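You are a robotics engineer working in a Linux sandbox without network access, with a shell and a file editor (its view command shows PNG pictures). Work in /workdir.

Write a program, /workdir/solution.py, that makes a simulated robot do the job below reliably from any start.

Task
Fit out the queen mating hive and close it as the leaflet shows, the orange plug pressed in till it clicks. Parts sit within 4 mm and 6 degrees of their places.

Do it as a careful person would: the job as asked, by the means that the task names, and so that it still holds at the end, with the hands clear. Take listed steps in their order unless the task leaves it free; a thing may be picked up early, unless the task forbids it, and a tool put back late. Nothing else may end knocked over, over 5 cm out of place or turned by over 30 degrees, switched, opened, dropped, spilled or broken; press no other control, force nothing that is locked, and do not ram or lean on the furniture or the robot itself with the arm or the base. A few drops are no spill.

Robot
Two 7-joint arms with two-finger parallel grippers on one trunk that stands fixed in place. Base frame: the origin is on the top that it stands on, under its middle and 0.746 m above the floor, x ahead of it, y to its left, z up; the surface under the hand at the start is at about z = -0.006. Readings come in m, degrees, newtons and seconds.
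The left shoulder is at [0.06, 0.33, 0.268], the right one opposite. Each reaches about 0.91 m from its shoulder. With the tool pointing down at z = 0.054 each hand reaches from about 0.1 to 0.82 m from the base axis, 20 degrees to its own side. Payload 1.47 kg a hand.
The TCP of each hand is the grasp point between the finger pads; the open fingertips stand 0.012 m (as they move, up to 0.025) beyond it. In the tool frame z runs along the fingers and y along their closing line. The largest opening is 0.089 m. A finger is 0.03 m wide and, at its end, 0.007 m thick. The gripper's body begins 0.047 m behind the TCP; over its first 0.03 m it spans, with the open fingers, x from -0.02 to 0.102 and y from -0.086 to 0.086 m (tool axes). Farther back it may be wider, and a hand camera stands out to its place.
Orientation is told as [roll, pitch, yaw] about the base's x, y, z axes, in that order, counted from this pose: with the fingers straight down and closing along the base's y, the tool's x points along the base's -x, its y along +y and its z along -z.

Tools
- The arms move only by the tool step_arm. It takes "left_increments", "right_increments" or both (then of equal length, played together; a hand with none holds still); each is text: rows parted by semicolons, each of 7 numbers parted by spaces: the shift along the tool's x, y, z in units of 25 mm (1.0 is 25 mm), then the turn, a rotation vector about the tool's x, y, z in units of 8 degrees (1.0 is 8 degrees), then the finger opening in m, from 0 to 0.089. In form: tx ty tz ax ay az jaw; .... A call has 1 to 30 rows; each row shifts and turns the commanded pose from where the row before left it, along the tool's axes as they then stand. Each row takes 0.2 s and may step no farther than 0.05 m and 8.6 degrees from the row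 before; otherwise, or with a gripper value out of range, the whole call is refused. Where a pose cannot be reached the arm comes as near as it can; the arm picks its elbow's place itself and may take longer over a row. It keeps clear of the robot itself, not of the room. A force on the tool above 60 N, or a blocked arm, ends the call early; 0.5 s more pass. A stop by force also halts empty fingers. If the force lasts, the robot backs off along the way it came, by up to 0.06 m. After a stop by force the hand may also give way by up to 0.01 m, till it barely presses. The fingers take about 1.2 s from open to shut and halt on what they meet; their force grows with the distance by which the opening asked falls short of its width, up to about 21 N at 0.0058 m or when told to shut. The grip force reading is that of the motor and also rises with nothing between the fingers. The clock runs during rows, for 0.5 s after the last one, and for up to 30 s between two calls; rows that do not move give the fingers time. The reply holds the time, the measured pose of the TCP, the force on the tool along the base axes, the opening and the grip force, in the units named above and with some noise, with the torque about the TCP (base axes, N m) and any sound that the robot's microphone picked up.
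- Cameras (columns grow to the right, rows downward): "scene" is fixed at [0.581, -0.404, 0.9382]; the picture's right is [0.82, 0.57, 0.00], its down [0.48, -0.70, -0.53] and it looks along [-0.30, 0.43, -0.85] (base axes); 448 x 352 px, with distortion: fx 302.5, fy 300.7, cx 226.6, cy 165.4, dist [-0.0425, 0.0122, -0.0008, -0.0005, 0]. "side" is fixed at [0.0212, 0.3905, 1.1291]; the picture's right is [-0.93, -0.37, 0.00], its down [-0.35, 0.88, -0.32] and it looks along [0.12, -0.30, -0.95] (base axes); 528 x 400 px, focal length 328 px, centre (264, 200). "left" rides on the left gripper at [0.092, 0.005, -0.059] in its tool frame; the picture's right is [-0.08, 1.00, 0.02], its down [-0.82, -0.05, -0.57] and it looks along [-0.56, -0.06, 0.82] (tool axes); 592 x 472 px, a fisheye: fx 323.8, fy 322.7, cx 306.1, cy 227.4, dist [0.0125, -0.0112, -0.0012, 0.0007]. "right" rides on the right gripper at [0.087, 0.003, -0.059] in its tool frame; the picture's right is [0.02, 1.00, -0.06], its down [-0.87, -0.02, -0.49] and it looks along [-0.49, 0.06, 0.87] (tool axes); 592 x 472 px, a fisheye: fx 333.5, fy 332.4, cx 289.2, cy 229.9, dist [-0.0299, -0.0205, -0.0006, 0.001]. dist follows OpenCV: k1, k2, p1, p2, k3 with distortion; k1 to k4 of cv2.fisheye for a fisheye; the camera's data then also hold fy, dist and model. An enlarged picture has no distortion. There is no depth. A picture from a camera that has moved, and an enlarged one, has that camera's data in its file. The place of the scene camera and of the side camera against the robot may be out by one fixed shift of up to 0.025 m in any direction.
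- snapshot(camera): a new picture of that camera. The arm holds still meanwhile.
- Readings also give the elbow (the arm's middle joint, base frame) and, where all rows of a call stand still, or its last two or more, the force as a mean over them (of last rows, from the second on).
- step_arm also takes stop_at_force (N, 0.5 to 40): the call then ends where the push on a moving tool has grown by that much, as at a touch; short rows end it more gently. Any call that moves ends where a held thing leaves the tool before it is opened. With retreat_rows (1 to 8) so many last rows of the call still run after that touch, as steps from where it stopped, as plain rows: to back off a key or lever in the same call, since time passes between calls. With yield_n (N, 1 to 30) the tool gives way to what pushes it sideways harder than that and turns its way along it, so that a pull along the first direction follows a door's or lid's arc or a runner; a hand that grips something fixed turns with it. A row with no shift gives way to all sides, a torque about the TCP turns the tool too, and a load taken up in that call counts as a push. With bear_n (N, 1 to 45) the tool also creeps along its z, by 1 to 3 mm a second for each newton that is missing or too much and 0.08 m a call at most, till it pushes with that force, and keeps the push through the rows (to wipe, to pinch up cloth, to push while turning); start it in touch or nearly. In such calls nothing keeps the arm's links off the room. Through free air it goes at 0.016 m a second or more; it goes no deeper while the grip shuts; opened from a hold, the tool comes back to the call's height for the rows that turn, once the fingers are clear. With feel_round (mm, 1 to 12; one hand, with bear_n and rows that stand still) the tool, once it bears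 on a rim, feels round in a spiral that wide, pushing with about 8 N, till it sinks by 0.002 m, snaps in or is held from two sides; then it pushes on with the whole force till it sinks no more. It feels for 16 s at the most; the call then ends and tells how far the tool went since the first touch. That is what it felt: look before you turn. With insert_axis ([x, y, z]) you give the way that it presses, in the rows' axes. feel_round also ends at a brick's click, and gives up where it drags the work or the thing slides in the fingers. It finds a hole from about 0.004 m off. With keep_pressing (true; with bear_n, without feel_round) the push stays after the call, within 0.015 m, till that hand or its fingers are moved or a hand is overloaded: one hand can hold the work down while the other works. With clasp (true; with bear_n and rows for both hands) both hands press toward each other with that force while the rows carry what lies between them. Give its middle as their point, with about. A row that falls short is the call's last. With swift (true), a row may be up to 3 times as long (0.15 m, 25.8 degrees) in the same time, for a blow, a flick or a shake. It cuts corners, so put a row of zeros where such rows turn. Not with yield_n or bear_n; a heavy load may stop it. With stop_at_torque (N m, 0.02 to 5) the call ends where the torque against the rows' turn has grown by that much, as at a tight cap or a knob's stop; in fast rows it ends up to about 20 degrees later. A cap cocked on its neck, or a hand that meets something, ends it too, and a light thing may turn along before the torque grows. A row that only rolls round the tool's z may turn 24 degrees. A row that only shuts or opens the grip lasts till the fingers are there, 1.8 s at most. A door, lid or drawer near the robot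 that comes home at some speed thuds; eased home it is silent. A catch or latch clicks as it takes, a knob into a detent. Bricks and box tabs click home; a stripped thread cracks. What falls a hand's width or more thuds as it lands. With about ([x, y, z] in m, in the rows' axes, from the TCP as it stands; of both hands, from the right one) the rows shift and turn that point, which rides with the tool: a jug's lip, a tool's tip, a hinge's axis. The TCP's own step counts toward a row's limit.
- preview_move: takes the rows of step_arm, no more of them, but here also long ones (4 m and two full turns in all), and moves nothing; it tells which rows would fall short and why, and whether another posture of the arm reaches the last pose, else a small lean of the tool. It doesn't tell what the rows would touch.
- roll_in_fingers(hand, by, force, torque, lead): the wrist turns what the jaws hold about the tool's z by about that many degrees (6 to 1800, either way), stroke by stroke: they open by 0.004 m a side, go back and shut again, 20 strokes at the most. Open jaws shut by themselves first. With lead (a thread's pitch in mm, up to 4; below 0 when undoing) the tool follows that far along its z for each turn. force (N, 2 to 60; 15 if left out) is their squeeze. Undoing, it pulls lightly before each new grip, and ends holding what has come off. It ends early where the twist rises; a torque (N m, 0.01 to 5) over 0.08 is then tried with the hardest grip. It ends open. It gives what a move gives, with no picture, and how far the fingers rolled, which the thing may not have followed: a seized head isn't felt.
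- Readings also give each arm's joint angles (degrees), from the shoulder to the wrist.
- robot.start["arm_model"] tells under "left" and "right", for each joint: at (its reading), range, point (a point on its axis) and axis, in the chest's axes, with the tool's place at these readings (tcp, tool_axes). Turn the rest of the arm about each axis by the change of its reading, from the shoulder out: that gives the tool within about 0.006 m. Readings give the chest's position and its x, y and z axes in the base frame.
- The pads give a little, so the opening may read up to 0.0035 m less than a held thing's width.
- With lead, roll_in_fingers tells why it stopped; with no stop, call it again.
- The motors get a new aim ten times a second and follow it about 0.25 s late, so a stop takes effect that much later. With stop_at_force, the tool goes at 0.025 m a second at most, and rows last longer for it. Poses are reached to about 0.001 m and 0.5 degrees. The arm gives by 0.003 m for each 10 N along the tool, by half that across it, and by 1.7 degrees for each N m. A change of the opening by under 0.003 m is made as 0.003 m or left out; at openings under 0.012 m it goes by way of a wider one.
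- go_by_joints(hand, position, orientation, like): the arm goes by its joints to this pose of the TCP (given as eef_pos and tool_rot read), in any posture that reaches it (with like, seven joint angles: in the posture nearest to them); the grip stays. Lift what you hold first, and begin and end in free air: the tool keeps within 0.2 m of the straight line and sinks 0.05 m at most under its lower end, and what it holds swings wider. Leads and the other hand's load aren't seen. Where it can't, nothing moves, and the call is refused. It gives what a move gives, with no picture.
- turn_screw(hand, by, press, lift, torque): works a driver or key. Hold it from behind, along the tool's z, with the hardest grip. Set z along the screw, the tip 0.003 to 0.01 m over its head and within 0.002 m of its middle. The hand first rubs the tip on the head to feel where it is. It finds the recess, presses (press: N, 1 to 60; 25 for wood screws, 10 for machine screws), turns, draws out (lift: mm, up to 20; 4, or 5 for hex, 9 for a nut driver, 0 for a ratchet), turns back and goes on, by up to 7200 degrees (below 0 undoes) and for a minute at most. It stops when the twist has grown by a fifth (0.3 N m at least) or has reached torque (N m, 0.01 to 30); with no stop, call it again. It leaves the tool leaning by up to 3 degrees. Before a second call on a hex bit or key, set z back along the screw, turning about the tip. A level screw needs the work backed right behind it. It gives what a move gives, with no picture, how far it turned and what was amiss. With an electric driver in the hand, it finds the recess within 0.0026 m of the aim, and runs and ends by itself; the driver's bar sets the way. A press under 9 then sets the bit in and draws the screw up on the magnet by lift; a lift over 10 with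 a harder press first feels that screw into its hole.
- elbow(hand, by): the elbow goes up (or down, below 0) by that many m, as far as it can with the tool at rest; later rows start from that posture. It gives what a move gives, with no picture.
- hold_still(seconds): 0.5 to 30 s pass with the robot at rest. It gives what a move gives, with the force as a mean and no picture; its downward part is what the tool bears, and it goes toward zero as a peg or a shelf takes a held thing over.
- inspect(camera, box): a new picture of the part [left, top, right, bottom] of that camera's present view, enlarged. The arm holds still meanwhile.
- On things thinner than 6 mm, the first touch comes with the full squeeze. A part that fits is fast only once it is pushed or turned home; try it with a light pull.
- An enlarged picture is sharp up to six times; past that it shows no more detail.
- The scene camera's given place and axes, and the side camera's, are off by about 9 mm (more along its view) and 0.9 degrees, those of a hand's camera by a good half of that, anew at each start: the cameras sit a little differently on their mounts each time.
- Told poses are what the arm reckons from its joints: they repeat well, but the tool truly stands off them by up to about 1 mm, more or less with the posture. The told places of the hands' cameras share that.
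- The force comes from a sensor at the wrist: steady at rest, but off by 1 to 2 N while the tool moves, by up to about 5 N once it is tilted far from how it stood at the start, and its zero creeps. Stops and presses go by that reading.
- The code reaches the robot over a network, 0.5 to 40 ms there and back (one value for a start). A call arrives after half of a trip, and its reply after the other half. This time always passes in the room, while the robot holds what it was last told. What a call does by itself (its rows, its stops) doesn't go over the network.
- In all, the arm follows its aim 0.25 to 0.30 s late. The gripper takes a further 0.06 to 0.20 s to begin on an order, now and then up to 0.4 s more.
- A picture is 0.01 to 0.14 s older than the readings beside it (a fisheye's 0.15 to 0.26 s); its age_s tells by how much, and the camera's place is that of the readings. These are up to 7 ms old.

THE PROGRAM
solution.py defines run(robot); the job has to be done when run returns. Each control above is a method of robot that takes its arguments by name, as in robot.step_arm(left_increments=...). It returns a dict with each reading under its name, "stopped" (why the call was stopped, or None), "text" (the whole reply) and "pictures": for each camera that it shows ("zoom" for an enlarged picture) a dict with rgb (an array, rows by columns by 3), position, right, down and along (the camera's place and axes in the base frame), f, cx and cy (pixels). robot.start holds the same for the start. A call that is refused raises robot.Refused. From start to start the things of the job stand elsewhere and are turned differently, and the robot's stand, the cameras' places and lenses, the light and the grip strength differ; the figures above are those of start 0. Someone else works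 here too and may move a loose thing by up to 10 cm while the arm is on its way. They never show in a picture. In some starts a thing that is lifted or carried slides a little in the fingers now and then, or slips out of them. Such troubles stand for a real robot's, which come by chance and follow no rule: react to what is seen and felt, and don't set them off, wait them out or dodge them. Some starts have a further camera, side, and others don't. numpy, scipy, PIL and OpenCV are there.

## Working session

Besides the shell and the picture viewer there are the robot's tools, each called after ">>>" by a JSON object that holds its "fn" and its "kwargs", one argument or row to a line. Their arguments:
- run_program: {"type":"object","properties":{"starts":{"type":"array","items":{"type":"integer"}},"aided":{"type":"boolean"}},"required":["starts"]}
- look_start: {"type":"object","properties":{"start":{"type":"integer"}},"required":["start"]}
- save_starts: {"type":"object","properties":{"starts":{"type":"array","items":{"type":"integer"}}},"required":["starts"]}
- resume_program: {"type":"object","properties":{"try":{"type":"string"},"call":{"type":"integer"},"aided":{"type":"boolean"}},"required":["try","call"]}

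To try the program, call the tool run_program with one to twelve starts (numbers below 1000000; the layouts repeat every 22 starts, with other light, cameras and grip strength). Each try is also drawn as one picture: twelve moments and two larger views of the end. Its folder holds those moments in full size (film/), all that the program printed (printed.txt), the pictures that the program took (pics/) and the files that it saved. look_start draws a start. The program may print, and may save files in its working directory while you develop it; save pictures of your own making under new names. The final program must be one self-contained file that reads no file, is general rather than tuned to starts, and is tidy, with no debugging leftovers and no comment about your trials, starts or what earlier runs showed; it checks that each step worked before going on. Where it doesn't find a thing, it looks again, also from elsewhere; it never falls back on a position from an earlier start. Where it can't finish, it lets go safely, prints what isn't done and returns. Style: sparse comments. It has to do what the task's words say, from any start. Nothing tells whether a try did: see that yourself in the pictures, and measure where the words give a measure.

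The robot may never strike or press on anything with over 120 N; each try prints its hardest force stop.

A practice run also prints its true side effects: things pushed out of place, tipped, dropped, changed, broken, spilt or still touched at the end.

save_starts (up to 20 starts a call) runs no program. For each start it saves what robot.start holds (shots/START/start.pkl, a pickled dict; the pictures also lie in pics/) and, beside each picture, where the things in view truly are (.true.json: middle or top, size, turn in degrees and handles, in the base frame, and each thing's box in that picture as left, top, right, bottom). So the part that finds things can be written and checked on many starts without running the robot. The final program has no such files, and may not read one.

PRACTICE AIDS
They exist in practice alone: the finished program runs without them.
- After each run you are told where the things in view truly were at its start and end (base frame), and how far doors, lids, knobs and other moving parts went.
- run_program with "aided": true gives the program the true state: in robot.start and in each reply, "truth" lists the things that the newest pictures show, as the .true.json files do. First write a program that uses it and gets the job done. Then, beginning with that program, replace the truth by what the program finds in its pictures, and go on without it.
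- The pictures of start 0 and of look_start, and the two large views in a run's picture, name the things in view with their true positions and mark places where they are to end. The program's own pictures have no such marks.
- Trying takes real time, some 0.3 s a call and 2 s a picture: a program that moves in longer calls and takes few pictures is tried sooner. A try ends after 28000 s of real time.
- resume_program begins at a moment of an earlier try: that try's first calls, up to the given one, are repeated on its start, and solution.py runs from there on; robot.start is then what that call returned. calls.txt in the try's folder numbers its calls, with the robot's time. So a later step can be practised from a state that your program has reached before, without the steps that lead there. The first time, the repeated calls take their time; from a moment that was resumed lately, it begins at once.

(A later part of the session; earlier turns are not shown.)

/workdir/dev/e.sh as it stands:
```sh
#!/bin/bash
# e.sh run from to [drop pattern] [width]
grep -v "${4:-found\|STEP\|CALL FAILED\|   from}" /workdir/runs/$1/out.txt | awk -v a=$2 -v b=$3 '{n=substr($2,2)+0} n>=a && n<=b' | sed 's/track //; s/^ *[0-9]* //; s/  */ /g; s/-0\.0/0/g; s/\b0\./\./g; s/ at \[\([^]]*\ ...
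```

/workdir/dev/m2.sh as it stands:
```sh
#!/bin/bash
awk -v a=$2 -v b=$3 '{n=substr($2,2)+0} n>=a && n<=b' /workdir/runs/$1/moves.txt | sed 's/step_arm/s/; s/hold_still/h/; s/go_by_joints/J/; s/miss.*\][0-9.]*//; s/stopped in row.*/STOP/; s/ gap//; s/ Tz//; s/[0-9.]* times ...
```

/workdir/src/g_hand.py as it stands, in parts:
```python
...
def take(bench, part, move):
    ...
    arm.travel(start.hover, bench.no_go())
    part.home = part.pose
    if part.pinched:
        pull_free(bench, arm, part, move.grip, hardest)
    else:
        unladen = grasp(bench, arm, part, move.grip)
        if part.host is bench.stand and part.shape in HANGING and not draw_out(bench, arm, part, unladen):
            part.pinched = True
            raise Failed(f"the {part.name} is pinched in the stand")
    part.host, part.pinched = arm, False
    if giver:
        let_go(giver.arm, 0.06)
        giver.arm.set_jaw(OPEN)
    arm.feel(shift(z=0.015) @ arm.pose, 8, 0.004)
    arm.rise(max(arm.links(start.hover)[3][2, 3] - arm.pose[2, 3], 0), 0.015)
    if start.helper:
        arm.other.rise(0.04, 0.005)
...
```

>>> {"fn": "run_program", "kwargs": {
  "starts": [198,199,201,203,204,206,209,210,212,215,216,219],
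  "aided": false
}}

```text
start 198: the program ran to its end; ended at 2186 s after 1004 calls; force stops 0; side effects: none; picture: runs/033_start198/film.png
truly, at the start (base frame, m): blue hive box middle [0.348, 0.046, 0.057], turned -175.0 degrees; comb frame middle [0.43, -0.218, 0.058], turned 74.0 degrees; comb frame middle [0.417, -0.266, 0.058], turned 74.0 degrees; comb frame middle [0.404, -0.313, 0.058], turned 74.0 degrees; comb frame middle [0.39, -0.361, 0.058], turned -93.0 degrees; wire queen excluder middle [0.443, -0.173, 0.055], turned -106.0 degrees; white syrup feeder middle [0.021, -0.202, 0.046], turned 87.0 degrees; cork float middle [0.234, -0.27, 0.043], turned 162.0 degrees; cork float middle [0.091, 0.03, 0.043], turned 145.0 degrees; crown board middle [0.205, 0.497, 0.009], turned 151.0 degrees; narrow feeder lid middle [0.301, 0.321, 0.009], turned 116.0 degrees; hive roof middle [0.518, 0.447, 0.036], turned -120.0 degrees; orange queen cell plug middle [0.392, 0.196, 0.005], turned -160.0 degrees; frame stand middle [0.417, -0.265, 0.042], turned -106.0 degrees; leaflet middle [0.665, -0.087, 0.131], turned -91.0 degrees; plug block middle [0.285, 0.184, 0.012], turned -98.0 degrees
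truly, at the end (base frame, m): blue hive box middle [0.348, 0.044, 0.057], turned -174.0 degrees; comb frame middle [0.367, 0.031, 0.063], turned -174.0 degrees; comb frame middle [0.437, 0.039, 0.063], turned -174.0 degrees; comb frame middle [0.334, 0.028, 0.063], turned -174.0 degrees; comb frame middle [0.404, 0.034, 0.063], turned 6.0 degrees; wire queen excluder middle [0.308, 0.024, 0.06], turned -174.0 degrees; white syrup feeder middle [0.276, 0.023, 0.059], turned 5.0 degrees; cork float middle [0.275, 0.052, 0.06], turned -176.0 degrees; cork float middle [0.278, -0.005, 0.06], turned 5.0 degrees; crown board middle [0.384, 0.033, 0.129], turned -175.0 degrees; narrow feeder lid middle [0.273, 0.021, 0.129], turned -175.0 degrees; hive roof middle [0.35, 0.029, 0.137], turned 6.0 degrees; orange queen cell plug middle [0.384, 0.033, 0.117], turned -64.0 degrees

start 199: the program ran to its end; ended at 2260 s after 1041 calls; force stops 0; side effects: none; picture: runs/033_start199/film.png
truly, at the start (base frame, m): blue hive box middle [0.346, -0.07, 0.059], turned -2.0 degrees; comb frame middle [0.387, -0.376, 0.062], turned 87.0 degrees; comb frame middle [0.386, -0.426, 0.062], turned -105.0 degrees; comb frame middle [0.384, -0.476, 0.062], turned 88.0 degrees; comb frame middle [0.382, -0.525, 0.062], turned -101.0 degrees; wire queen excluder middle [0.389, -0.329, 0.059], turned -92.0 degrees; white syrup feeder middle [0.546, -0.232, 0.048], turned 173.0 degrees; cork float middle [0.305, -0.218, 0.044], turned 66.0 degrees; cork float middle [0.182, -0.185, 0.044], turned -35.0 degrees; crown board middle [0.354, 0.4, 0.009], turned 109.0 degrees; narrow feeder lid middle [0.285, 0.21, 0.009], turned 0.0 degrees; hive roof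 middle [0.482, 0.173, 0.037], turned 179.0 degrees; orange queen cell plug middle [0.539, -0.095, 0.005], turned -128.0 degrees; frame stand middle [0.385, -0.425, 0.045], turned -92.0 degrees; plug block middle [0.29, 0.078, 0.014], turned -72.0 degrees; leaflet middle [0.712, -0.119, 0.124], turned -95.0 degrees
truly, at the end (base frame, m): blue hive box middle [0.346, -0.07, 0.059], turned -2.0 degrees; comb frame middle [0.364, -0.055, 0.064], turned 178.0 degrees; comb frame middle [0.257, -0.051, 0.064], turned -2.0 degrees; comb frame middle [0.329, -0.054, 0.064], turned -2.0 degrees; comb frame middle [0.292, -0.053, 0.064], turned 178.0 degrees; wire queen excluder middle [0.39, -0.055, 0.061], turned 178.0 degrees; white syrup feeder middle [0.425, -0.058, 0.06], turned -2.0 degrees; cork float middle [0.427, -0.027, 0.062], turned -92.0 degrees; cork float middle [0.423, -0.089, 0.062], turned -2.0 degrees; crown board middle [0.309, -0.052, 0.133], turned -2.0 degrees; narrow feeder lid middle [0.427, -0.057, 0.133], turned -2.0 degrees; hive roof middle [0.347, -0.056, 0.142], turned -2.0 degrees; orange queen cell plug middle [0.309, -0.052, 0.12], turned 68.0 degrees; frame stand middle [0.386, -0.424, 0.045], turned -92.0 degrees

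start 201: the program ran to its end; ended at 5678 s after 1433 calls; force stops 0; side effects: hive stand is still touched; hive frame2 is still touched; picture: runs/033_start201/film.png
truly, at the start (base frame, m): blue hive box middle [0.404, -0.225, 0.057], turned -119.0 degrees; comb frame middle [0.341, -0.546, 0.057], turned -81.0 degrees; comb frame middle [0.35, -0.595, 0.057], turned -81.0 degrees; comb frame middle [0.358, -0.645, 0.057], turned -81.0 degrees; comb frame middle [0.366, -0.694, 0.057], turned -81.0 degrees; wire queen excluder middle [0.334, -0.5, 0.054], turned -81.0 degrees; white syrup feeder middle [0.115, -0.617, 0.046], turned 2.0 degrees; cork float middle [0.224, -0.306, 0.042], turned 124.0 degrees; cork float middle [0.193, -0.684, 0.042], turned -75.0 degrees; crown board middle [0.29, 0.16, 0.006], turned -177.0 degrees; narrow feeder lid middle [0.125, -0.031, 0.006], turned 7.0 degrees; hive roof middle [0.56, 0.107, 0.034], turned -2.0 degrees; orange queen cell plug middle [0.118, -0.212, 0.002], turned 169.0 degrees; leaflet middle [0.688, -0.226, 0.118], turned -88.0 degrees; plug block middle [0.216, -0.075, 0.012], turned -93.0 degrees; frame stand middle [0.349, -0.595, 0.038], turned -81.0 degrees
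truly, at the end (base frame, m): blue hive box middle [0.404, -0.225, 0.057], turned -119.0 degrees; comb frame middle [0.362, -0.536, 0.051], turned -53.0 degrees; comb frame middle [0.392, -0.576, 0.051], turned -53.0 degrees; comb frame middle [0.423, -0.617, 0.115], turned -53.0 degrees; comb frame middle [0.452, -0.655, 0.051], turned -53.0 degrees; wire queen excluder middle [0.396, -0.272, 0.06], turned -119.0 degrees; white syrup feeder middle [0.379, -0.303, 0.059], turned 61.0 degrees; cork float middle [0.407, -0.318, 0.06], turned 152.0 degrees; cork float middle [0.353, -0.29, 0.06], turned 62.0 degrees; crown board middle [0.29, 0.16, 0.006], turned -177.0 degrees; narrow feeder lid middle [0.125, -0.031, 0.006], turned 7.0 degrees; hive roof middle [0.56, 0.107, 0.034], turned -2.0 degrees; orange queen cell plug middle [0.118, -0.212, 0.002], turned 169.0 degrees; frame stand middle [0.392, -0.575, 0.038], turned -53.0 degrees; leaflet middle [0.688, -0.226, 0.118], turned -88.0 degrees; plug block middle [0.216, -0.075, 0.012], turned -93.0 degrees

start 203: the program ran to its end; ended at 3228 s after 1258 calls; force stops 0; side effects: none; picture: runs/033_start203/film.png
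truly, at the start (base frame, m): blue hive box middle [0.433, 0.032, 0.064], turned -178.0 degrees; comb frame middle [0.357, -0.174, 0.065], turned 92.0 degrees; comb frame middle [0.359, -0.224, 0.065], turned 92.0 degrees; comb frame middle [0.361, -0.275, 0.065], turned 92.0 degrees; comb frame middle [0.362, -0.325, 0.065], turned 92.0 degrees; wire queen excluder middle [0.356, -0.126, 0.062], turned -88.0 degrees; white syrup feeder middle [0.139, 0.111, 0.053], turned -4.0 degrees; cork float middle [0.244, -0.007, 0.049], turned -135.0 degrees; cork float middle [0.169, -0.38, 0.049], turned 109.0 degrees; crown board middle [0.212, 0.518, 0.015], turned -127.0 degrees; narrow feeder lid middle [0.345, 0.357, 0.015], turned -96.0 degrees; hive roof middle [0.521, 0.345, 0.042], turned -93.0 degrees; orange queen cell plug middle [0.386, 0.263, 0.011], turned -156.0 degrees; frame stand middle [0.359, -0.223, 0.051], turned -88.0 degrees; plug block middle [0.3, 0.257, 0.018], turned -90.0 degrees; leaflet middle [0.738, 0.067, 0.142], turned -96.0 degrees
truly, at the end (base frame, m): blue hive box middle [0.433, 0.032, 0.064], turned -178.0 degrees; comb frame middle [0.522, 0.019, 0.069], turned 2.0 degrees; comb frame middle [0.487, 0.018, 0.069], turned 1.0 degrees; comb frame middle [0.417, 0.016, 0.069], turned 1.0 degrees; comb frame middle [0.452, 0.016, 0.069], turned 2.0 degrees; wire queen excluder middle [0.391, 0.016, 0.066], turned -178.0 degrees; white syrup feeder middle [0.356, 0.015, 0.065], turned 1.0 degrees; cork float middle [0.357, -0.014, 0.067], turned 2.0 degrees; cork float middle [0.355, 0.043, 0.067], turned -89.0 degrees; crown board middle [0.47, 0.017, 0.137], turned -178.0 degrees; narrow feeder lid middle [0.356, 0.014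, 0.137], turned -179.0 degrees; hive roof middle [0.434, 0.017, 0.145], turned 2.0 degrees; orange queen cell plug middle [0.47, 0.017, 0.124], turned -24.0 degrees

start 204: the program ran to its end; ended at 5446 s after 1926 calls; force stops 0; side effects: none; picture: runs/033_start204/film.png
truly, at the start (base frame, m): blue hive box middle [0.354, -0.139, 0.06], turned 1.0 degrees; comb frame middle [0.387, -0.388, 0.057], turned 88.0 degrees; comb frame middle [0.385, -0.435, 0.057], turned 88.0 degrees; comb frame middle [0.383, -0.483, 0.057], turned 88.0 degrees; comb frame middle [0.381, -0.53, 0.057], turned 91.0 degrees; wire queen excluder middle [0.388, -0.343, 0.057], turned -92.0 degrees; white syrup feeder middle [0.529, -0.369, 0.049], turned 12.0 degrees; cork float middle [0.262, -0.378, 0.045], turned 24.0 degrees; cork float middle [0.121, -0.542, 0.045], turned 54.0 degrees; crown board middle [0.279, 0.275, 0.01], turned -86.0 degrees; narrow feeder lid middle [0.304, 0.088, 0.01], turned 8.0 degrees; hive roof middle [0.473, 0.181, 0.037], turned -98.0 degrees; orange queen cell plug middle [0.165, 0.206, 0.005], turned 103.0 degrees; frame stand middle [0.385, -0.434, 0.043], turned -92.0 degrees; leaflet middle [0.689, -0.134, 0.128], turned -93.0 degrees; plug block middle [0.229, 0.033, 0.015], turned -88.0 degrees
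truly, at the end (base frame, m): blue hive box middle [0.354, -0.137, 0.06], turned 1.0 degrees; comb frame middle [0.336, -0.122, 0.066], turned 1.0 degrees; comb frame middle [0.298, -0.122, 0.066], turned 1.0 degrees; comb frame middle [0.262, -0.122, 0.066], turned -179.0 degrees; comb frame middle [0.372, -0.121, 0.066], turned 1.0 degrees; wire queen excluder middle [0.398, -0.119, 0.063], turned 1.0 degrees; white syrup feeder middle [0.436, -0.118, 0.061], turned 1.0 degrees; cork float middle [0.438, -0.147, 0.063], turned -89.0 degrees; cork float middle [0.437, -0.088, 0.063], turned 91.0 degrees; crown board middle [0.316, -0.121, 0.136], turned 1.0 degrees; hive roof middle [0.354, -0.12, 0.144], turned -179.0 degrees; orange queen cell plug middle [0.316, -0.121, 0.123], turned 103.0 degrees; frame stand middle [0.386, -0.424, 0.043], turned -93.0 degrees

start 206: the program ran to its end; ended at 5810 s after 2042 calls; force stops 0; side effects: none; picture: runs/033_start206/film.png
truly, at the start (base frame, m): blue hive box middle [0.429, -0.199, 0.065], turned -30.0 degrees; comb frame middle [0.466, -0.461, 0.065], turned 93.0 degrees; comb frame middle [0.467, -0.509, 0.065], turned 91.0 degrees; comb frame middle [0.467, -0.557, 0.065], turned 91.0 degrees; comb frame middle [0.467, -0.613, 0.065], turned 96.0 degrees; wire queen excluder middle [0.465, -0.416, 0.062], turned -89.0 degrees; white syrup feeder middle [0.194, -0.457, 0.054], turned -13.0 degrees; cork float middle [0.419, -0.697, 0.05], turned -9.0 degrees; cork float middle [0.147, -0.565, 0.05], turned 19.0 degrees; crown board middle [0.305, 0.137, 0.016], turned -94.0 degrees; narrow feeder lid middle [0.131, 0.06, 0.015], turned -128.0 degrees; hive roof middle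 [0.497, 0.133, 0.043], turned -105.0 degrees; orange queen cell plug middle [0.196, -0.176, 0.012], turned 67.0 degrees; frame stand middle [0.467, -0.508, 0.049], turned -89.0 degrees; plug block middle [0.268, -0.038, 0.021], turned 41.0 degrees
truly, at the end (base frame, m): blue hive box middle [0.428, -0.198, 0.065], turned -30.0 degrees; comb frame middle [0.451, -0.192, 0.07], turned 150.0 degrees; comb frame middle [0.358, -0.139, 0.07], turned 150.0 degrees; comb frame middle [0.389, -0.157, 0.07], turned -30.0 degrees; comb frame middle [0.42, -0.175, 0.07], turned 150.0 degrees; wire queen excluder middle [0.474, -0.205, 0.067], turned -30.0 degrees; white syrup feeder middle [0.505, -0.224, 0.066], turned -30.0 degrees; cork float middle [0.491, -0.249, 0.068], turned -30.0 degrees; cork float middle [0.52, -0.198, 0.068], turned 59.0 degrees; narrow feeder lid middle [0.505, -0.223, 0.139], turned 150.0 degrees; hive roof middle [0.435, -0.185, 0.147], turned 151.0 degrees; orange queen cell plug middle [0.405, -0.167, 0.126], turned 62.0 degrees; frame stand middle [0.468, -0.504, 0.049], turned -87.0 degrees

start 209: the program ran to its end; ended at 5038 s after 1616 calls; force stops 0; side effects: none; picture: runs/033_start209/film.png
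truly, at the start (base frame, m): blue hive box middle [0.367, 0.168, 0.057], turned -85.0 degrees; comb frame middle [0.477, -0.098, 0.058], turned 89.0 degrees; comb frame middle [0.477, -0.145, 0.058], turned 89.0 degrees; comb frame middle [0.476, -0.193, 0.058], turned 89.0 degrees; comb frame middle [0.475, -0.24, 0.058], turned 89.0 degrees; wire queen excluder middle [0.478, -0.053, 0.055], turned -91.0 degrees; white syrup feeder middle [0.276, -0.126, 0.046], turned -43.0 degrees; cork float middle [0.163, 0.049, 0.043], turned -171.0 degrees; cork float middle [0.348, -0.282, 0.043], turned 79.0 degrees; crown board middle [0.08, 0.594, 0.009], turned 101.0 degrees; narrow feeder lid middle [0.164, 0.181, 0.009], turned -67.0 degrees; hive roof middle [0.526, 0.538, 0.036], turned -159.0 degrees; orange queen cell plug middle [0.199, 0.468, 0.005], turned -152.0 degrees; frame stand middle [0.477, -0.144, 0.046], turned -91.0 degrees; plug block middle [0.225, 0.336, 0.014], turned -88.0 degrees; leaflet middle [0.685, 0.161, 0.134], turned -86.0 degrees
truly, at the end (base frame, m): blue hive box middle [0.364, 0.167, 0.057], turned -86.0 degrees; comb frame middle [0.378, 0.186, 0.062], turned 94.0 degrees; comb frame middle [0.373, 0.254, 0.062], turned -86.0 degrees; comb frame middle [0.381, 0.152, 0.062], turned 94.0 degrees; comb frame middle [0.376, 0.22, 0.062], turned 94.0 degrees; wire queen excluder middle [0.381, 0.127, 0.059], turned -86.0 degrees; white syrup feeder middle [0.385, 0.096, 0.058], turned 94.0 degrees; cork float middle [0.414, 0.098, 0.06], turned 4.0 degrees; cork float middle [0.357, 0.094, 0.06], turned -176.0 degrees; crown board middle [0.377, 0.203, 0.128], turned -86.0 degrees; narrow feeder lid middle [0.385, 0.09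, 0.128], turned -86.0 degrees; hive roof middle [0.38, 0.168, 0.136], turned 94.0 degrees; orange queen cell plug middle [0.377, 0.203, 0.116], turned -16.0 degrees

start 210: the program ran to its end; ended at 2819 s after 1092 calls; force stops 0; side effects: none; picture: runs/033_start210/film.png
truly, at the start (base frame, m): blue hive box middle [0.346, 0.044, 0.057], turned -88.0 degrees; comb frame middle [0.454, -0.208, 0.058], turned 91.0 degrees; comb frame middle [0.455, -0.258, 0.058], turned 91.0 degrees; comb frame middle [0.456, -0.308, 0.058], turned 91.0 degrees; comb frame middle [0.456, -0.358, 0.058], turned 91.0 degrees; wire queen excluder middle [0.454, -0.161, 0.055], turned -89.0 degrees; white syrup feeder middle [0.095, -0.196, 0.046], turned 38.0 degrees; cork float middle [0.279, -0.228, 0.043], turned -62.0 degrees; cork float middle [0.536, -0.475, 0.043], turned 89.0 degrees; crown board middle [0.251, 0.404, 0.009], turned -27.0 degrees; narrow feeder lid middle [0.124, 0.037, 0.009], turned -11.0 degrees; hive roof middle [0.489, 0.378, 0.036], turned -78.0 degrees; orange queen cell plug middle [0.466, 0.17, 0.006], turned 168.0 degrees; frame stand middle [0.455, -0.257, 0.045], turned -89.0 degrees; plug block middle [0.272, 0.218, 0.012], turned -76.0 degrees
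truly, at the end (base frame, m): blue hive box middle [0.346, 0.043, 0.057], turned -88.0 degrees; comb frame middle [0.359, 0.097, 0.062], turned 92.0 degrees; comb frame middle [0.358, 0.13, 0.062], turned 92.0 degrees; comb frame middle [0.362, 0.028, 0.062], turned 92.0 degrees; comb frame middle [0.361, 0.062, 0.062], turned 92.0 degrees; wire queen excluder middle [0.363, 0.003, 0.059], turned 92.0 degrees; white syrup feeder middle [0.365, -0.031, 0.058], turned -88.0 degrees; cork float middle [0.336, -0.031, 0.06], turned -178.0 degrees; cork float middle [0.393, -0.028, 0.06], turned -177.0 degrees; crown board middle [0.361, 0.079, 0.129], turned 92.0 degrees; narrow feeder lid middle [0.364, -0.033, 0.129], turned 92.0 degrees; hive roof middle [0.362, 0.044, 0.137], turned 92.0 degrees; orange queen cell plug middle [0.361, 0.079, 0.116], turned 25.0 degrees

start 212: the program ran to its end; ended at 2658 s after 1415 calls; force stops 0; side effects: hive excluder is still touched; picture: runs/033_start212/film.png
truly, at the start (base frame, m): blue hive box middle [0.399, -0.268, 0.064], turned -18.0 degrees; comb frame middle [0.541, 0.103, 0.068], turned -87.0 degrees; comb frame middle [0.539, 0.139, 0.068], turned -87.0 degrees; comb frame middle [0.536, 0.205, 0.068], turned -87.0 degrees; comb frame middle [0.534, 0.255, 0.068], turned -87.0 degrees; wire queen excluder middle [0.544, 0.056, 0.065], turned -87.0 degrees; white syrup feeder middle [0.109, -0.578, 0.053], turned -99.0 degrees; cork float middle [0.135, -0.487, 0.049], turned -107.0 degrees; cork float middle [0.203, -0.486, 0.049], turned 16.0 degrees; crown board middle [0.212, 0.223, 0.015], turned 55.0 degrees; narrow feeder lid middle [0.386, -0.082, 0.015], turned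 -104.0 degrees; hive roof middle [0.355, -0.566, 0.042], turned -100.0 degrees; orange queen cell plug middle [0.533, -0.098, 0.01], turned -20.0 degrees; frame stand middle [0.539, 0.153, 0.051], turned 93.0 degrees; plug block middle [0.268, -0.036, 0.018], turned -112.0 degrees
truly, at the end (base frame, m): blue hive box middle [0.392, -0.314, 0.064], turned -28.0 degrees; comb frame middle [0.516, 0.11, 0.068], turned -94.0 degrees; comb frame middle [0.518, 0.146, 0.068], turned -94.0 degrees; comb frame middle [0.523, 0.211, 0.068], turned -94.0 degrees; comb frame middle [0.527, 0.262, 0.068], turned -94.0 degrees; wire queen excluder middle [0.226, -0.594, 0.423], turned -134.0 degrees; white syrup feeder middle [0.469, -0.337, 0.065], turned -28.0 degrees; cork float middle [0.483, -0.315, 0.067], turned -28.0 degrees; cork float middle [0.455, -0.367, 0.067], turned 152.0 degrees; crown board middle [0.212, 0.223, 0.015], turned 55.0 degrees; narrow feeder lid middle [0.386, -0.082, 0.015], turned -104.0 degrees; hive roof middle [0.355, -0.566, 0.042], turned -100.0 degrees; orange queen cell plug middle [0.533, -0.098, 0.01], turned -20.0 degrees

start 215: the program ran to its end; ended at 4979 s after 1384 calls; force stops 0; side effects: hive stand is still touched; hive frame1 is still touched; hive frame3 is still touched; picture: runs/033_start215/film.png
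truly, at the start (base frame, m): blue hive box middle [0.458, 0.092, 0.061], turned 91.0 degrees; comb frame middle [0.444, -0.226, 0.063], turned 96.0 degrees; comb frame middle [0.449, -0.275, 0.063], turned 96.0 degrees; comb frame middle [0.454, -0.323, 0.063], turned 96.0 degrees; comb frame middle [0.459, -0.372, 0.063], turned 96.0 degrees; wire queen excluder middle [0.439, -0.18, 0.06], turned -84.0 degrees; white syrup feeder middle [0.229, -0.434, 0.05], turned 18.0 degrees; cork float middle [0.163, -0.17, 0.046], turned 177.0 degrees; cork float middle [0.407, -0.468, 0.046], turned -179.0 degrees; crown board middle [0.204, 0.407, 0.011], turned -96.0 degrees; narrow feeder lid middle [0.261, 0.09, 0.011], turned 93.0 degrees; hive roof middle [0.422, 0.424, 0.039], turned -91.0 degrees; orange queen cell plug middle [0.282, 0.205, 0.007], turned 69.0 degrees; frame stand middle [0.449, -0.274, 0.047], turned -84.0 degrees; plug block middle [0.173, 0.19, 0.017], turned -63.0 degrees; leaflet middle [0.704, 0.06, 0.133], turned -84.0 degrees
truly, at the end (base frame, m): blue hive box middle [0.458, 0.092, 0.061], turned 91.0 degrees; comb frame middle [0.434, -0.222, 0.063], turned 101.0 degrees; comb frame middle [0.444, -0.272, 0.063], turned 101.0 degrees; comb frame middle [0.453, -0.32, 0.063], turned 101.0 degrees; comb frame middle [0.463, -0.366, 0.124], turned 101.0 degrees; wire queen excluder middle [0.44, 0.135, 0.064], turned -89.0 degrees; white syrup feeder middle [0.44, 0.173, 0.063], turned -89.0 degrees; cork float middle [0.468, 0.175, 0.064], turned 91.0 degrees; cork float middle [0.41, 0.173, 0.064], turned -89.0 degrees; crown board middle [0.204, 0.407, 0.011], turned -96.0 degrees; narrow feeder lid middle [0.261, 0.09, 0.011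], turned 93.0 degrees; hive roof middle [0.422, 0.424, 0.039], turned -91.0 degrees; orange queen cell plug middle [0.282, 0.205, 0.007], turned 69.0 degrees; frame stand middle [0.444, -0.27, 0.046], turned -79.0 degrees; leaflet middle [0.704, 0.06, 0.133], turned -84.0 degrees

start 216: the program ran to its end; ended at 2331 s after 1057 calls; force stops 0; side effects: none; picture: runs/033_start216/film.png
truly, at the start (base frame, m): blue hive box middle [0.314, -0.146, 0.06], turned -97.0 degrees; comb frame middle [0.425, -0.407, 0.055], turned -91.0 degrees; comb frame middle [0.424, -0.456, 0.055], turned -91.0 degrees; comb frame middle [0.423, -0.505, 0.055], turned -91.0 degrees; comb frame middle [0.422, -0.554, 0.055], turned -91.0 degrees; wire queen excluder middle [0.427, -0.361, 0.058], turned -91.0 degrees; white syrup feeder middle [0.493, -0.221, 0.049], turned -117.0 degrees; cork float middle [0.253, -0.316, 0.046], turned -102.0 degrees; cork float middle [0.187, -0.424, 0.046], turned -103.0 degrees; crown board middle [0.203, 0.306, 0.012], turned -81.0 degrees; narrow feeder lid middle [0.499, -0.028, 0.012], turned -34.0 degrees; hive roof middle [0.575, 0.278, 0.038], turned 109.0 degrees; orange queen cell plug middle [0.497, 0.071, 0.005], turned -66.0 degrees; frame stand middle [0.424, -0.455, 0.046], turned -91.0 degrees; leaflet middle [0.685, -0.194, 0.136], turned -98.0 degrees; plug block middle [0.258, 0.077, 0.015], turned -71.0 degrees
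truly, at the end (base frame, m): blue hive box middle [0.315, -0.147, 0.06], turned -97.0 degrees; comb frame middle [0.337, -0.096, 0.066], turned -97.0 degrees; comb frame middle [0.341, -0.061, 0.066], turned -98.0 degrees; comb frame middle [0.329, -0.166, 0.066], turned -97.0 degrees; comb frame middle [0.334, -0.131, 0.066], turned 83.0 degrees; wire queen excluder middle [0.326, -0.192, 0.063], turned 83.0 degrees; white syrup feeder middle [0.321, -0.224, 0.062], turned -97.0 degrees; cork float middle [0.352, -0.229, 0.063], turned -95.0 degrees; cork float middle [0.292, -0.219, 0.063], turned -7.0 degrees; crown board middle [0.334, -0.113, 0.134], turned -97.0 degrees; narrow feeder lid middle [0.321, -0.227, 0.134], turned 83.0 degrees; hive roof middle [0.331, -0.149, 0.142], turned -97.0 degrees

start 219: the program ran to its end; ended at 3718 s after 1370 calls; force stops 0; side effects: none; picture: runs/033_start219/film.png
truly, at the start (base frame, m): blue hive box middle [0.39, -0.041, 0.058], turned 13.0 degrees; comb frame middle [0.508, -0.283, 0.062], turned 96.0 degrees; comb frame middle [0.514, -0.34, 0.061], turned 91.0 degrees; comb frame middle [0.514, -0.387, 0.062], turned -87.0 degrees; comb frame middle [0.516, -0.435, 0.061], turned 91.0 degrees; wire queen excluder middle [0.507, -0.248, 0.057], turned -89.0 degrees; white syrup feeder middle [0.122, -0.108, 0.047], turned 156.0 degrees; cork float middle [0.291, -0.479, 0.044], turned -150.0 degrees; cork float middle [0.351, -0.563, 0.044], turned -162.0 degrees; crown board middle [0.21, 0.395, 0.009], turned -3.0 degrees; narrow feeder lid middle [0.136, 0.118, 0.009], turned -16.0 degrees; hive roof middle [0.511, 0.252, 0.036], turned -85.0 degrees; orange queen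 cell plug middle [0.149, -0.025, 0.005], turned -107.0 degrees; frame stand middle [0.511, -0.339, 0.045], turned -88.0 degrees; plug block middle [0.274, 0.1, 0.012], turned -98.0 degrees; leaflet middle [0.733, -0.077, 0.122], turned -91.0 degrees
truly, at the end (base frame, m): blue hive box middle [0.39, -0.041, 0.058], turned 13.0 degrees; comb frame middle [0.301, -0.046, 0.064], turned -167.0 degrees; comb frame middle [0.37, -0.03, 0.064], turned -167.0 degrees; comb frame middle [0.334, -0.037, 0.064], turned 12.0 degrees; comb frame middle [0.403, -0.021, 0.064], turned -167.0 degrees; wire queen excluder middle [0.429, -0.016, 0.061], turned 13.0 degrees; white syrup feeder middle [0.463, -0.008, 0.06], turned 13.0 degrees; cork float middle [0.47, -0.037, 0.061], turned -77.0 degrees; cork float middle [0.456, 0.02, 0.061], turned 104.0 degrees; crown board middle [0.351, -0.034, 0.132], turned -167.0 degrees; hive roof middle [0.387, -0.026, 0.14], turned -168.0 degrees
```

```bash
cd /workdir; for s in 198 199 201 203 204 206 209 210 212 215 216 219; do echo == $s; grep -E "SAY|STEP (3|4|8)|Trace|END" runs/033_start$s/out.txt | cut -c1-120 | tr '\n' ';' | sed 's/  */ /g; s/STEP //g; s/SAY [a-z ]*: the//g; s/is pinched in the stand/pinched/g'; echo; done
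```

```text
== 198
 380 #209 3 excluder; 406 #225  excluder pinched;1587 #608 4 frame;1880 #813 8 lid;1942 #852  crown board is not where it was;2186 #1004 END;
== 199
 317 #176 3 excluder; 339 #189  excluder pinched;1695 #638 4 frame;1968 #836 8 lid;2260 #1041 END;
== 201
 378 #204 3 excluder; 402 #218  excluder pinched; 746 #351 4 frame; 752 #355  frame is not where it was; 898 #427  frame pinched;5678 #1433 END;
== 203
 398 #231 3 excluder; 428 #248  excluder pinched;2014 #748 4 frame;2881 #1043 8 lid;2982 #1111  plug is not where it was;3228 #1258 END;
== 204
 372 #214  float does not go in; 421 #244 3 excluder; 444 #259  excluder pinched;4328 #1146  excluder is not where it was;4452 #1218 4 frame;4724 #1415 8 lid;4785 #1454  crown board is not where it was;4963 #1569  crown board does not go in;4997 #1587  right arm has no clear way;5139 #1712  crown board does not go in;5155 #1725 8 lid;5234 #1781  left arm has no clear way;5249 #1787  left arm has no clear way;5446 #1926 END;
== 206
 440 #248 3 excluder; 463 #262  excluder pinched;4492 #1248 4 frame;4735 #1423  frame pinched;4951 #1551 8 lid;5010 #1588  crown board is not where it was;5243 #1727  roof is not where it was;5810 #2042 END;
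== 209
 396 #229 3 excluder; 419 #243  excluder pinched;2726 #903  excluder does not go in;2820 #973 4 frame;3175 #1069  frame is not between the fingers;4702 #1381 8 lid;5038 #1616 END;
== 210
 314 #177 3 excluder; 341 #193  excluder pinched;1603 #611 4 frame;2529 #900 8 lid;2819 #1092 END;
== 212
 352 #189  float is not between the fingers; 376 #207 3 excluder; 426 #223  excluder pinched;1544 #628  excluder does not go in;1680 #722  excluder does not go in;1816 #815  excluder does not go in;2032 #968  excluder does not go in;2271 #1129  excluder does not go in;2316 #1161  box is not where it was;2534 #1328  excluder does not go in;2536 #1330 SAY Stopped: the excluder could not be put in its place. Not done: excluder, frame, frame, frame, frame, lid,;2658 #1415 END;
== 215
 411 #232 3 excluder; 435 #248  excluder pinched;1455 #563  excluder slipped out of the fingers;1658 #689 4 frame;2046 #744  frame pinched;4980 #1384 END;
== 216
 352 #200 3 excluder; 372 #213  excluder pinched;1673 #618 4 frame;1944 #816 8 lid;2007 #854  crown board is not where it was;2331 #1057 END;
== 219
 339 #190 3 excluder; 359 #203  excluder pinched;2970 #888 4 frame;3238 #1085 8 lid;3319 #1138  crown board has swung round in the fingers;3372 #1165  crown board has swung round in the fingers;3414 #1185  crown board slipped out of the fingers;3718 #1370 END;
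```

```bash
cd /workdir && dev/e.sh 033_start212 500 725 | cut -c1-100 | sed 's/ err -//'; dev/m2.sh 033_start212 528 565 70
```

```text
#521 41 excluder .27 d [.0 .5 4.6] [.2 -.3 1.1] 
#524 42 excluder .45 d [-1.0 0 .2] [.2 -1.7 .9] 
#545 43 stand .09 d [-.7 2.2 .0] [.0 .0 -3.1] NOT SEEN
#545 lift .0 score .09 view 54 -
#554 44 box .60 d [-.2 .1 .0] [0 .0 0] 
#554 45 excluder held .11 d [0 .5 .0] [-.1 0 .8] NOT SEEN
#558 46 box .56 d [.1 -.3 .0] [0 .0 .0] 
#558 47 excluder held .12 d [.0 .5 .0] [.1 0 .4] NOT SEEN
#584 48 box .55 d [.1 .1 .0] [0 .0 0] 
#584 49 excluder held .16 d [.9 .9 -7.8] [.6 .5 .2] 
#609 50 box .55 d [.7 1.1 .0] [0 .0 .3] 
#609 51 excluder held .13 d [1.4 1.1 -8.0] [.9 .2 .3] NOT SEEN
#628 SAY excluder: the excluder does not go in
#641 52 box .62 d [-.1 .0 0] [0 .0 .1] 
#641 53 feeder .72 d [-.9 -.2 .1] [-.1 .8 .1] 
#641 54 float .44 d [.1 .2 -.9] [.5 .1 .2] 
#641 55 float .54 d [.0 -.1 -.4] [-.3 -.3 .7] 
#641 PLAN 6 excluder right to box slant 0/15 drop 0 cost 1.2 
#646 56 box .55 d [.7 .3 0] [.0 0 .0] 
#646 57 excluder held .07 d [.0 .5 .0] [0 .0 .7] NOT SEEN
#650 58 box .48 d [-.5 .1 0] [0 0 0] 
#650 59 excluder held .10 d [0 .8 .0] [.1 .0 .6] NOT SEEN
#677 60 box .49 d [.3 -4.0 0] [.0 0 -.9] 
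#677 61 excluder held .10 d [-6.4 -.4 -5.1] [-.3 3.2 -.1] NOT SEEN
#701 62 box .49 d [-.4 -2.8 0] [0 0 -.5] 
#701 63 excluder held .12 d [-7.4 -.3 -6.4] [-.2 2.7 -.2] NOT SEEN
#722 SAY excluder: the excluder does not go in
1392 #528 r s [572 58 214.3] [1.0 1.3 0.9] 18.2 -0.06 
1394 #529 r h [572 58 214.5] [1.0 1.0 0.8] 18.9 -0.04 
1395 #530 r s [571 58 214.8] [1.0 1.3 0.8] 10.9 -0.05 
1396 #531 r s [571 58 214.8] [1.4 1.9 -1.8] 10.9 -0.04 
1398 #532 r h [571 58 214.8] [0.5 1.5 -3.2] 10.2 0.03 
1404 #533 r h [571 58 215.0] [0.5 1.8 -2.9] 10.2 0.16 
1409 #534 r h [571 58 215.1] [0.2 1.6 -2.4] 10.9 0.29 
1410 #535 r s [571 58 215.2] [0.8 1.4 -4.4] 10.9 0.39 
1412 #536 r h [571 58 215.3] [0.4 1.1 -5.8] 10.9 0.41 
1418 #537 r h [570 59 217.6] [-2.2 2.3 -3.7] 10.9 0.42 
1419 #538 r s [572 57 220.0] [-2.2 0.3 0.3] 17.6 0.70 
1421 #539 r h [573 56 219.6] [-2.0 0.8 -0.4] 17.6 0.70 
1422 #540 r s [572 57 220.2] [-1.6 1.6 -3.7] 17.6 0.68 
1423 #541 r h [572 57 221.1] [-1.8 0.9 -3.1] 17.6 0.66 
1424 #542 r s [571 56 225.1] [-2.4 1.3 -5.3] 17.3 0.64 
1425 #543 r h [573 56 229.3] [1.2 0.9 2.9] 11.2 -0.05 
1426 #544 r h [572 56 229.3] [1.3 1.1 3.0] 11.2 -0.05 
1426 #545 r snapshot [572 56 229.3] [1.3 1.1 3.0] 11.2 0.00 taken
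1428 #546 r s [572 56 242.4] [0.7 1.0 0.1] 11.2 -0.05 
1429 #547 r s [572 56 312.8] [0.6 1.1 0.1] 11.2 -0.05 
1432 #548 l s [594 177 145.2] [-0.1 0.1 0.5] 0.0 0.01 
1433 #549 l J [730 161 284.5] [0.0 0.2 -0.2] 0.0 -0.02 
1435 #550 l s [730 160 284.4] [-0.1 0.1 0.0] 59.5 -0.01 
1438 #551 l J [282 645 424.4] [-0.2 0.3 0.3] 59.5 -0.01 
1441 #552 r J [435 -294 312.5] [1.1 1.0 0.5] 11.2 -0.03 
1442 #553 r h [436 -294 312.5] [1.0 0.8 0.8] 11.2 -0.02 
1442 #554 r inspect [436 -294 312.5] [1.0 0.8 0.8] 11.2 0.00 
1443 #555 r s [436 -294 286.8] [0.8 0.8 0.3] 11.2 -0.02 
1445 #556 r s [435 -293 261.8] [0.6 1.1 0.5] 11.2 -0.01 
1446 #557 r h [435 -293 261.9] [0.7 1.0 0.5] 11.2 -0.01 
1446 #558 r snapshot [435 -293 261.9] [0.7 1.0 0.5] 11.2 0.00 taken
1447 #559 r s [435 -293 261.7] [0.9 1.0 0.6] 11.2 -0.03 
1448 #560 r s [436 -293 261.5] [0.9 0.8 1.0] 11.2 -0.03 
1451 #561 r s [436 -294 232.2] [0.8 0.8 0.2] 10.2 -0.03 STOP
1452 #562 r s [436 -292 232.3] [0.6 0.7 0.6] 10.2 -0.02 
1453 #563 r s [436 -293 230.4] [0.7 0.8 0.2] 10.2 -0.02 STOP
1454 #564 r s [436 -294 232.0] [0.8 1.1 0.3] 10.2 -0.02 
1456 #565 r s [435 -295 227.9] [0.8 0.5 0.7] 10.2 -0.03 STOP
```

```bash
cd /workdir && cat dev/show.py; python3 dev/show.py 033_start212 524 545 554 583 584 609
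```

```text
from rlib import *
# show.py run n1 n2 ... : views nearest to these call numbers
r=Rec(sys.argv[1]); N=np.array([v['n'] for v in r.R['views']]); ids=[int(np.abs(N-int(n)).argmin()) for n in sys.argv[2:]]
sheet([r.view(i).lens['rgb'] for i in ids],min(3,len(ids)),480); print(ids,N[ids])
[53, 54, 55, 57, 58, 60] [524 545 554 582 584 609]
```

View /workdir/view/a.jpg

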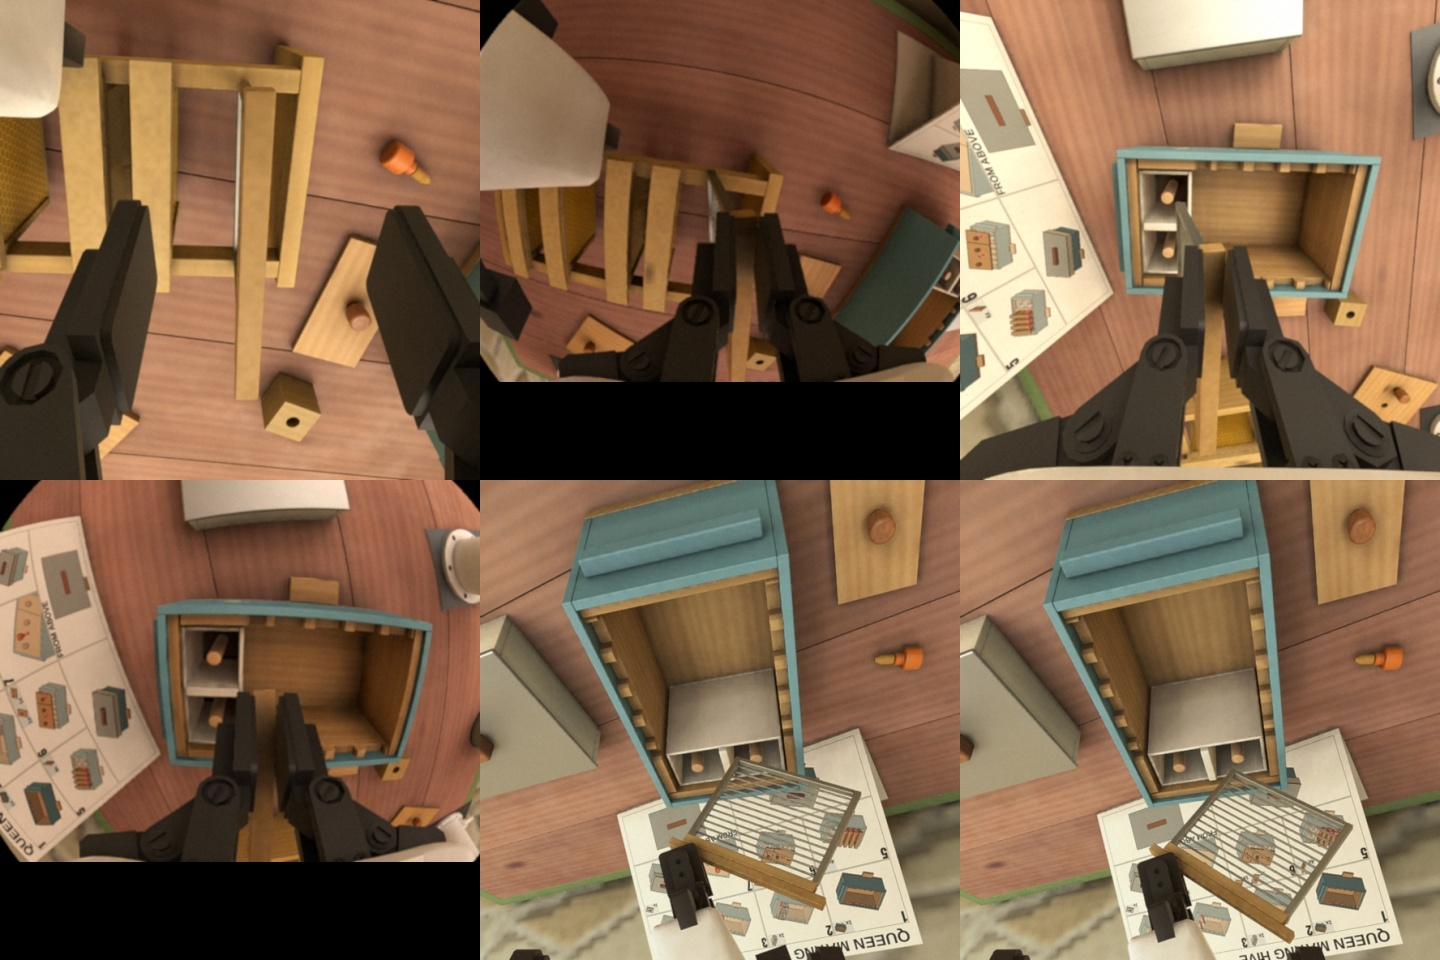

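```bash
cd /workdir && for a in "198 835 880" "206 1570 1615" "216 836 882" "203 1095 1140" "206 1710 1800"; do set -- $a; echo == $1; dev/e.sh 033_start$1 $2 $3 "found\|feeder\|float\|frame\|excluder\|stand" | cut -c1-90 | sed 's/ err -//'; done; cat runs/03[0-3]_*/out.txt | grep " held " | sed 's/crown board/crown/' | awk '{n=$5; s=$7; c[n]++; if(s<0.15)a[n]++; else if(s<0.22)b[n]++; else if(s<0.285)d[n]++} END{for(k in c)print k,c[k],a[k]+0,b[k]+0,d[k]+0}'
```

```text
== 198
#835 95 box .39 d [.9 -.3 .0] [0 0 .1] 
#835 96 lid held .44 d [-.1 .1 .6] [.1 .1 -.2] 
#844 97 box .53 d [-1.5 .0 .0] [.0 0 -.1] 
#844 98 lid .62 d [2.0 -.4 -.2] [-.3 -.1 -.1] 
#844 STEP 9 crown board
#844 PLAN 10 crown board left to box slant 15/15 drop 0 cost .4 
#849 99 crown board .45 d [.8 -1.0 0] [0 .0 0] 
#852 100 crown board .13 d [-6.0 .8 .0] [0 .0 1.7] NOT SEEN
#852 SAY crown board: the crown board is not where it was
#871 RUMMAGE crown board True views 89-93 top .51 - at [139 529 9] 29s
#871 PLAN 11 crown board left to box slant 15/15 drop 0 cost .5 
#874 101 crown board .47 d [.0 .3 0] [0 .0 .0] 
#877 102 crown board .42 d [-.4 -.6 .0] [0 .0 .1] 
== 206
#1570 108 box .55 d [-.7 -.4 .0] [.0 .0 -.1] 
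#1570 109 lid held .42 d [-.5 -.2 .3] [-.1 -.2 .1] 
#1574 110 box .43 d [-.3 .3 .0] [.0 .0 0] 
#1574 111 lid held .44 d [.0 0 .2] [0 .1 0] 
#1582 112 box .57 d [.6 -.8 .0] [0 .0 .0] 
#1582 113 lid .58 d [-.3 .8 -.5] [.2 -.1 .2] 
#1582 STEP 9 crown board
#1582 PLAN 11 crown board right to box slant 0/0 drop 0 cost .1 
#1585 114 crown board .52 d [.7 .3 0] [.0 .0 0] 
#1588 115 crown board .12 d [-8.7 6.7 .0] [.0 .0 1.0] NOT SEEN
#1588 SAY crown board: the crown board is not where it was
#1609 116 roof .46 d [-.2 .2 0] [0 0 .1] 
#1609 RUMMAGE crown board True views 131-135 top .53 - at [299 230 15] 30s
#1609 PLAN 12 crown board right to box slant 0/0 drop 0 cost .1 
#1615 117 crown board .50 d [.6 1.5 0] [.0 .0 .1] 
== 216
#838 95 box .43 d [0 -.3 .0] [.0 0 -.1] 
#838 96 lid held .45 d [-.2 -.1 .0] [0 0 .0] 
#847 97 box .53 d [.1 -.3 .0] [0 .0 .1] 
#847 98 lid .47 d [.4 -.5 -.5] [.1 0 .1] 
#847 STEP 9 crown board
#847 PLAN 10 crown board left to box slant 15/15 drop 0 cost 1.0 
#851 99 crown board .55 d [-.7 -.3 0] [0 .0 .0] 
#854 100 crown board .06 d [6.7 -.2 0] [.0 .0 5.0] NOT SEEN
#854 SAY crown board: the crown board is not where it was
#873 RUMMAGE crown board True views 93-97 top .56 - at [233 221 11] 27s
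#873 PLAN 11 crown board right to box slant 0/0 drop 0 cost .1 
#878 101 crown board .52 d [-.5 -.7 0] [0 0 .0] 
#881 102 crown board .45 d [-.2 .2 0] [0 0 .0] 
== 203
#1105 109 box .56 d [-1.8 0 .0] [.0 .0 0] 
#1105 110 crown board .56 d [1.2 -1.1 -.3] [-.1 -.4 -.1] 
#1105 STEP 10 plug
#1105 PLAN 11 plug left to crown board slant 60/30 drop 4 cost 2.2 
#1108 111 plug .32 d [-.1 .2 .0] [0 0 -.3] 
#1111 112 plug .00 d [.5 -.3 .0] [.0 .0 -.1] NOT SEEN
#1111 SAY plug: the plug is not where it was
#1129 113 roof .54 d [-.7 -.9 0] [0 0 -.1] 
#1129 114 plug block .42 d [-.7 -.3 0] [.0 .0 -.1] 
#1129 RUMMAGE plug True views 107-111 top .36 - at [406 202 12] 29s
#1129 PLAN 12 plug left to table slant 27/27 drop 0 cost 2.6 
#1132 115 plug .48 d [.1 0 .0] [.0 .0 -.3] 
#1135 116 plug .53 d [.7 -1.1 0] [.0 .0 -.3] 
== 206
#1714 143 box .00 d [.0 .0 .0] [.0 .0 .0] NOT SEEN
#1714 144 box .50 d [-.1 0 .0] [0 .0 .0] 
#1714 145 roof held .26 d [-.5 -.2 -.3] [.2 .2 -.2] 
#1727 146 box .00 d [.0 .0 .0] [.0 .0 .0] NOT SEEN
#1727 147 box .68 d [-.1 -.1 .0] [0 .0 0] 
#1727 148 roof .24 d [-.5 -.9 -1.2] [-.1 .6 -.3] NOT SEEN
#1727 SAY roof: the roof is not where it was
#1746 149 box .00 d [.0 .0 .0] [.0 .0 .0] NOT SEEN
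crown 113 3 0 1
feeder 83 0 0 0
lid 59 0 0 0
the 12 0 0 0
stopped 1 0 0 0
frame 306 0 8 28
excluder 203 53 31 29
roof 69 0 0 2
plug 79 0 0 0
float 156 0 1 5
```

```bash
cd /workdir && dev/e.sh 033_start206 1727 2050 "found\|feeder\|float\|frame\|excluder\|stand\|lid\|crown\|plug" | cut -c1-90 | sed 's/ err -//'; for f in runs/03[0-3]_*/out.txt; do echo -n "${f:14:3}: "; grep "excluder held" $f | awk '{printf "%s ", substr($7,2)}' | cut -c1-70 | tr '\n' ' '; echo -n "| "; done; echo;  dev/e.sh 033_start209 790 973 | cut -c1-90 | sed 's/ err -//'
```

```text
#1727 146 box .00 d [.0 .0 .0] [.0 .0 .0] NOT SEEN
#1727 147 box .68 d [-.1 -.1 .0] [0 .0 0] 
#1727 148 roof .24 d [-.5 -.9 -1.2] [-.1 .6 -.3] NOT SEEN
#1727 SAY roof: the roof is not where it was
#1746 149 box .00 d [.0 .0 .0] [.0 .0 .0] NOT SEEN
#1891 RUMMAGE roof False views 195-199 top .09 - at [162 633 56] 31s
#1908 RUMMAGE roof False views 200-204 top .15 - at [127 632 52] 32s
#1925 150 box .00 d [.0 .0 .0] [.0 .0 .0] NOT SEEN
#2027 RUMMAGE roof True views 233-237 top .67 - at [433 -184 149] 32s
#2042 END
154: .31 .32 .55  | 155: .15 .16 .11 .12 .20 .16 .13 .15 .19 .19 .13 .11 .19 .17 .10 .11 .18 .1 | 159: .26 .29 .66 .67  | 160: .09 .09  | 162: .14 .24 .12 .17 .20 .20 .13 .12 .15 .13  | 165: .24 .24 .41 .58  | 166: | 167: | 168: .15 .16 .40 .48 .38 .46  | 170: .18 .18 .64 .68  | 172: | 175: | 176: .56 .59 .61  | 177: .48 .38 .39  | 178: .31 .31 .37  | 181: .56 .52 .36  | 182: .51 .38 .55  | 184: .16 .19 .41 .56  | 187: .34 .33 .44 .54  | 188: .23 .29 .40  | 189: .22 .24 .44 .57 .54 .56 .38 .38 .49  | 191: .53 .48 .55  | 194: .21 .23 .38 .56  | 197: | 200: .50 .43 .22 .21 .42 .39 .37  | 202: .67 .70 .67 .55 .68 .79 .67 .54 .57 .64  | 205: .25 .28 .43 .45 .25 .35 .32  | 198: .25 .26 .33  | 199: .24 .25 .61 .64  |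 201: .19 .16 .43 .54  | 203: .25 .25 .37 .54  | 204: .32 .54 .48  | 206: .21 .27 .38 .61  | 209: .24 .27 .28 .27 .35 .36 .66 .63  | 210: .25 .26 .21  | 212: .11 .12 .16 .13 .07 .10 .10 .12 .09 .05 .15 .13 .08 .08 .14 .10 .06 .0 | 215: .23 .25 .53 .58  | 216: .54 .40 .42  | 219: .25 .24 .30  | 
#823 42 stand .60 d [2.2 -.4 0] [.0 0 .2] 
#823 lift -.3 score .60 view 59 -
#832 43 box .57 d [.3 -.4 0] [0 0 .1] 
#832 44 excluder held .24 d [.0 -1.5 .0] [-1.1 0 .1] 
#836 45 box .63 d [-.1 .1 0] [0 0 0] 
#836 46 excluder held .27 d [.0 -.3 .0] [0 .0 -.1] 
#861 47 box .64 d [-3.0 -1.2 0] [0 0 -.8] 
#861 48 excluder held .28 d [.6 .4 -1.3] [.2 1.7 -.2] 
#884 49 box .62 d [-.1 -.1 0] [0 0 .0] 
#884 50 excluder held .27 d [1.9 -.5 -1.9] [-1.1 1.4 -.2] 
#903 SAY excluder: the excluder does not go in
#916 51 box .64 d [-.1 .5 0] [.0 0 0] 
#916 52 feeder .71 d [-.4 -.3 -.2] [-.3 .5 -.2] 
#916 53 float .46 d [.4 1.1 -.7] [.6 -.2 .3] 
#916 54 float .42 d [-.1 .0 -.4] [-.3 .1 .3] 
#916 PLAN 5 excluder left to box slant 0/3 drop 2 cost 1.1 
#922 55 box .62 d [-.6 -1.3 0] [.0 0 0] 
#922 56 excluder held .35 d [.1 -.9 0] [-1.0 0 .3] 
#926 57 box .62 d [.1 .0 .0] [.0 0 .0] 
#926 58 excluder held .36 d [0 0 -.1] [0 0 .1] 
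#950 59 box .62 d [.0 -.1 .0] [.0 0 0] 
#950 60 excluder held .66 d [6.5 .6 -.7] [.4 .2 .1] 
#959 61 box .40 d [.0 .0 .0] [.0 0 .0] 
#959 62 excluder held .63 d [.5 -.8 -.6] [-1.1 -.1 0] 
#973 63 box .53 d [.1 .4 .0] [.0 0 -.1] 
#973 64 excluder .61 d [-1.1 .8 2.3] [.3 .1 .1] 
#973 PLAN 6 frame right to box slant 0/0 drop 3 cost .2 
```

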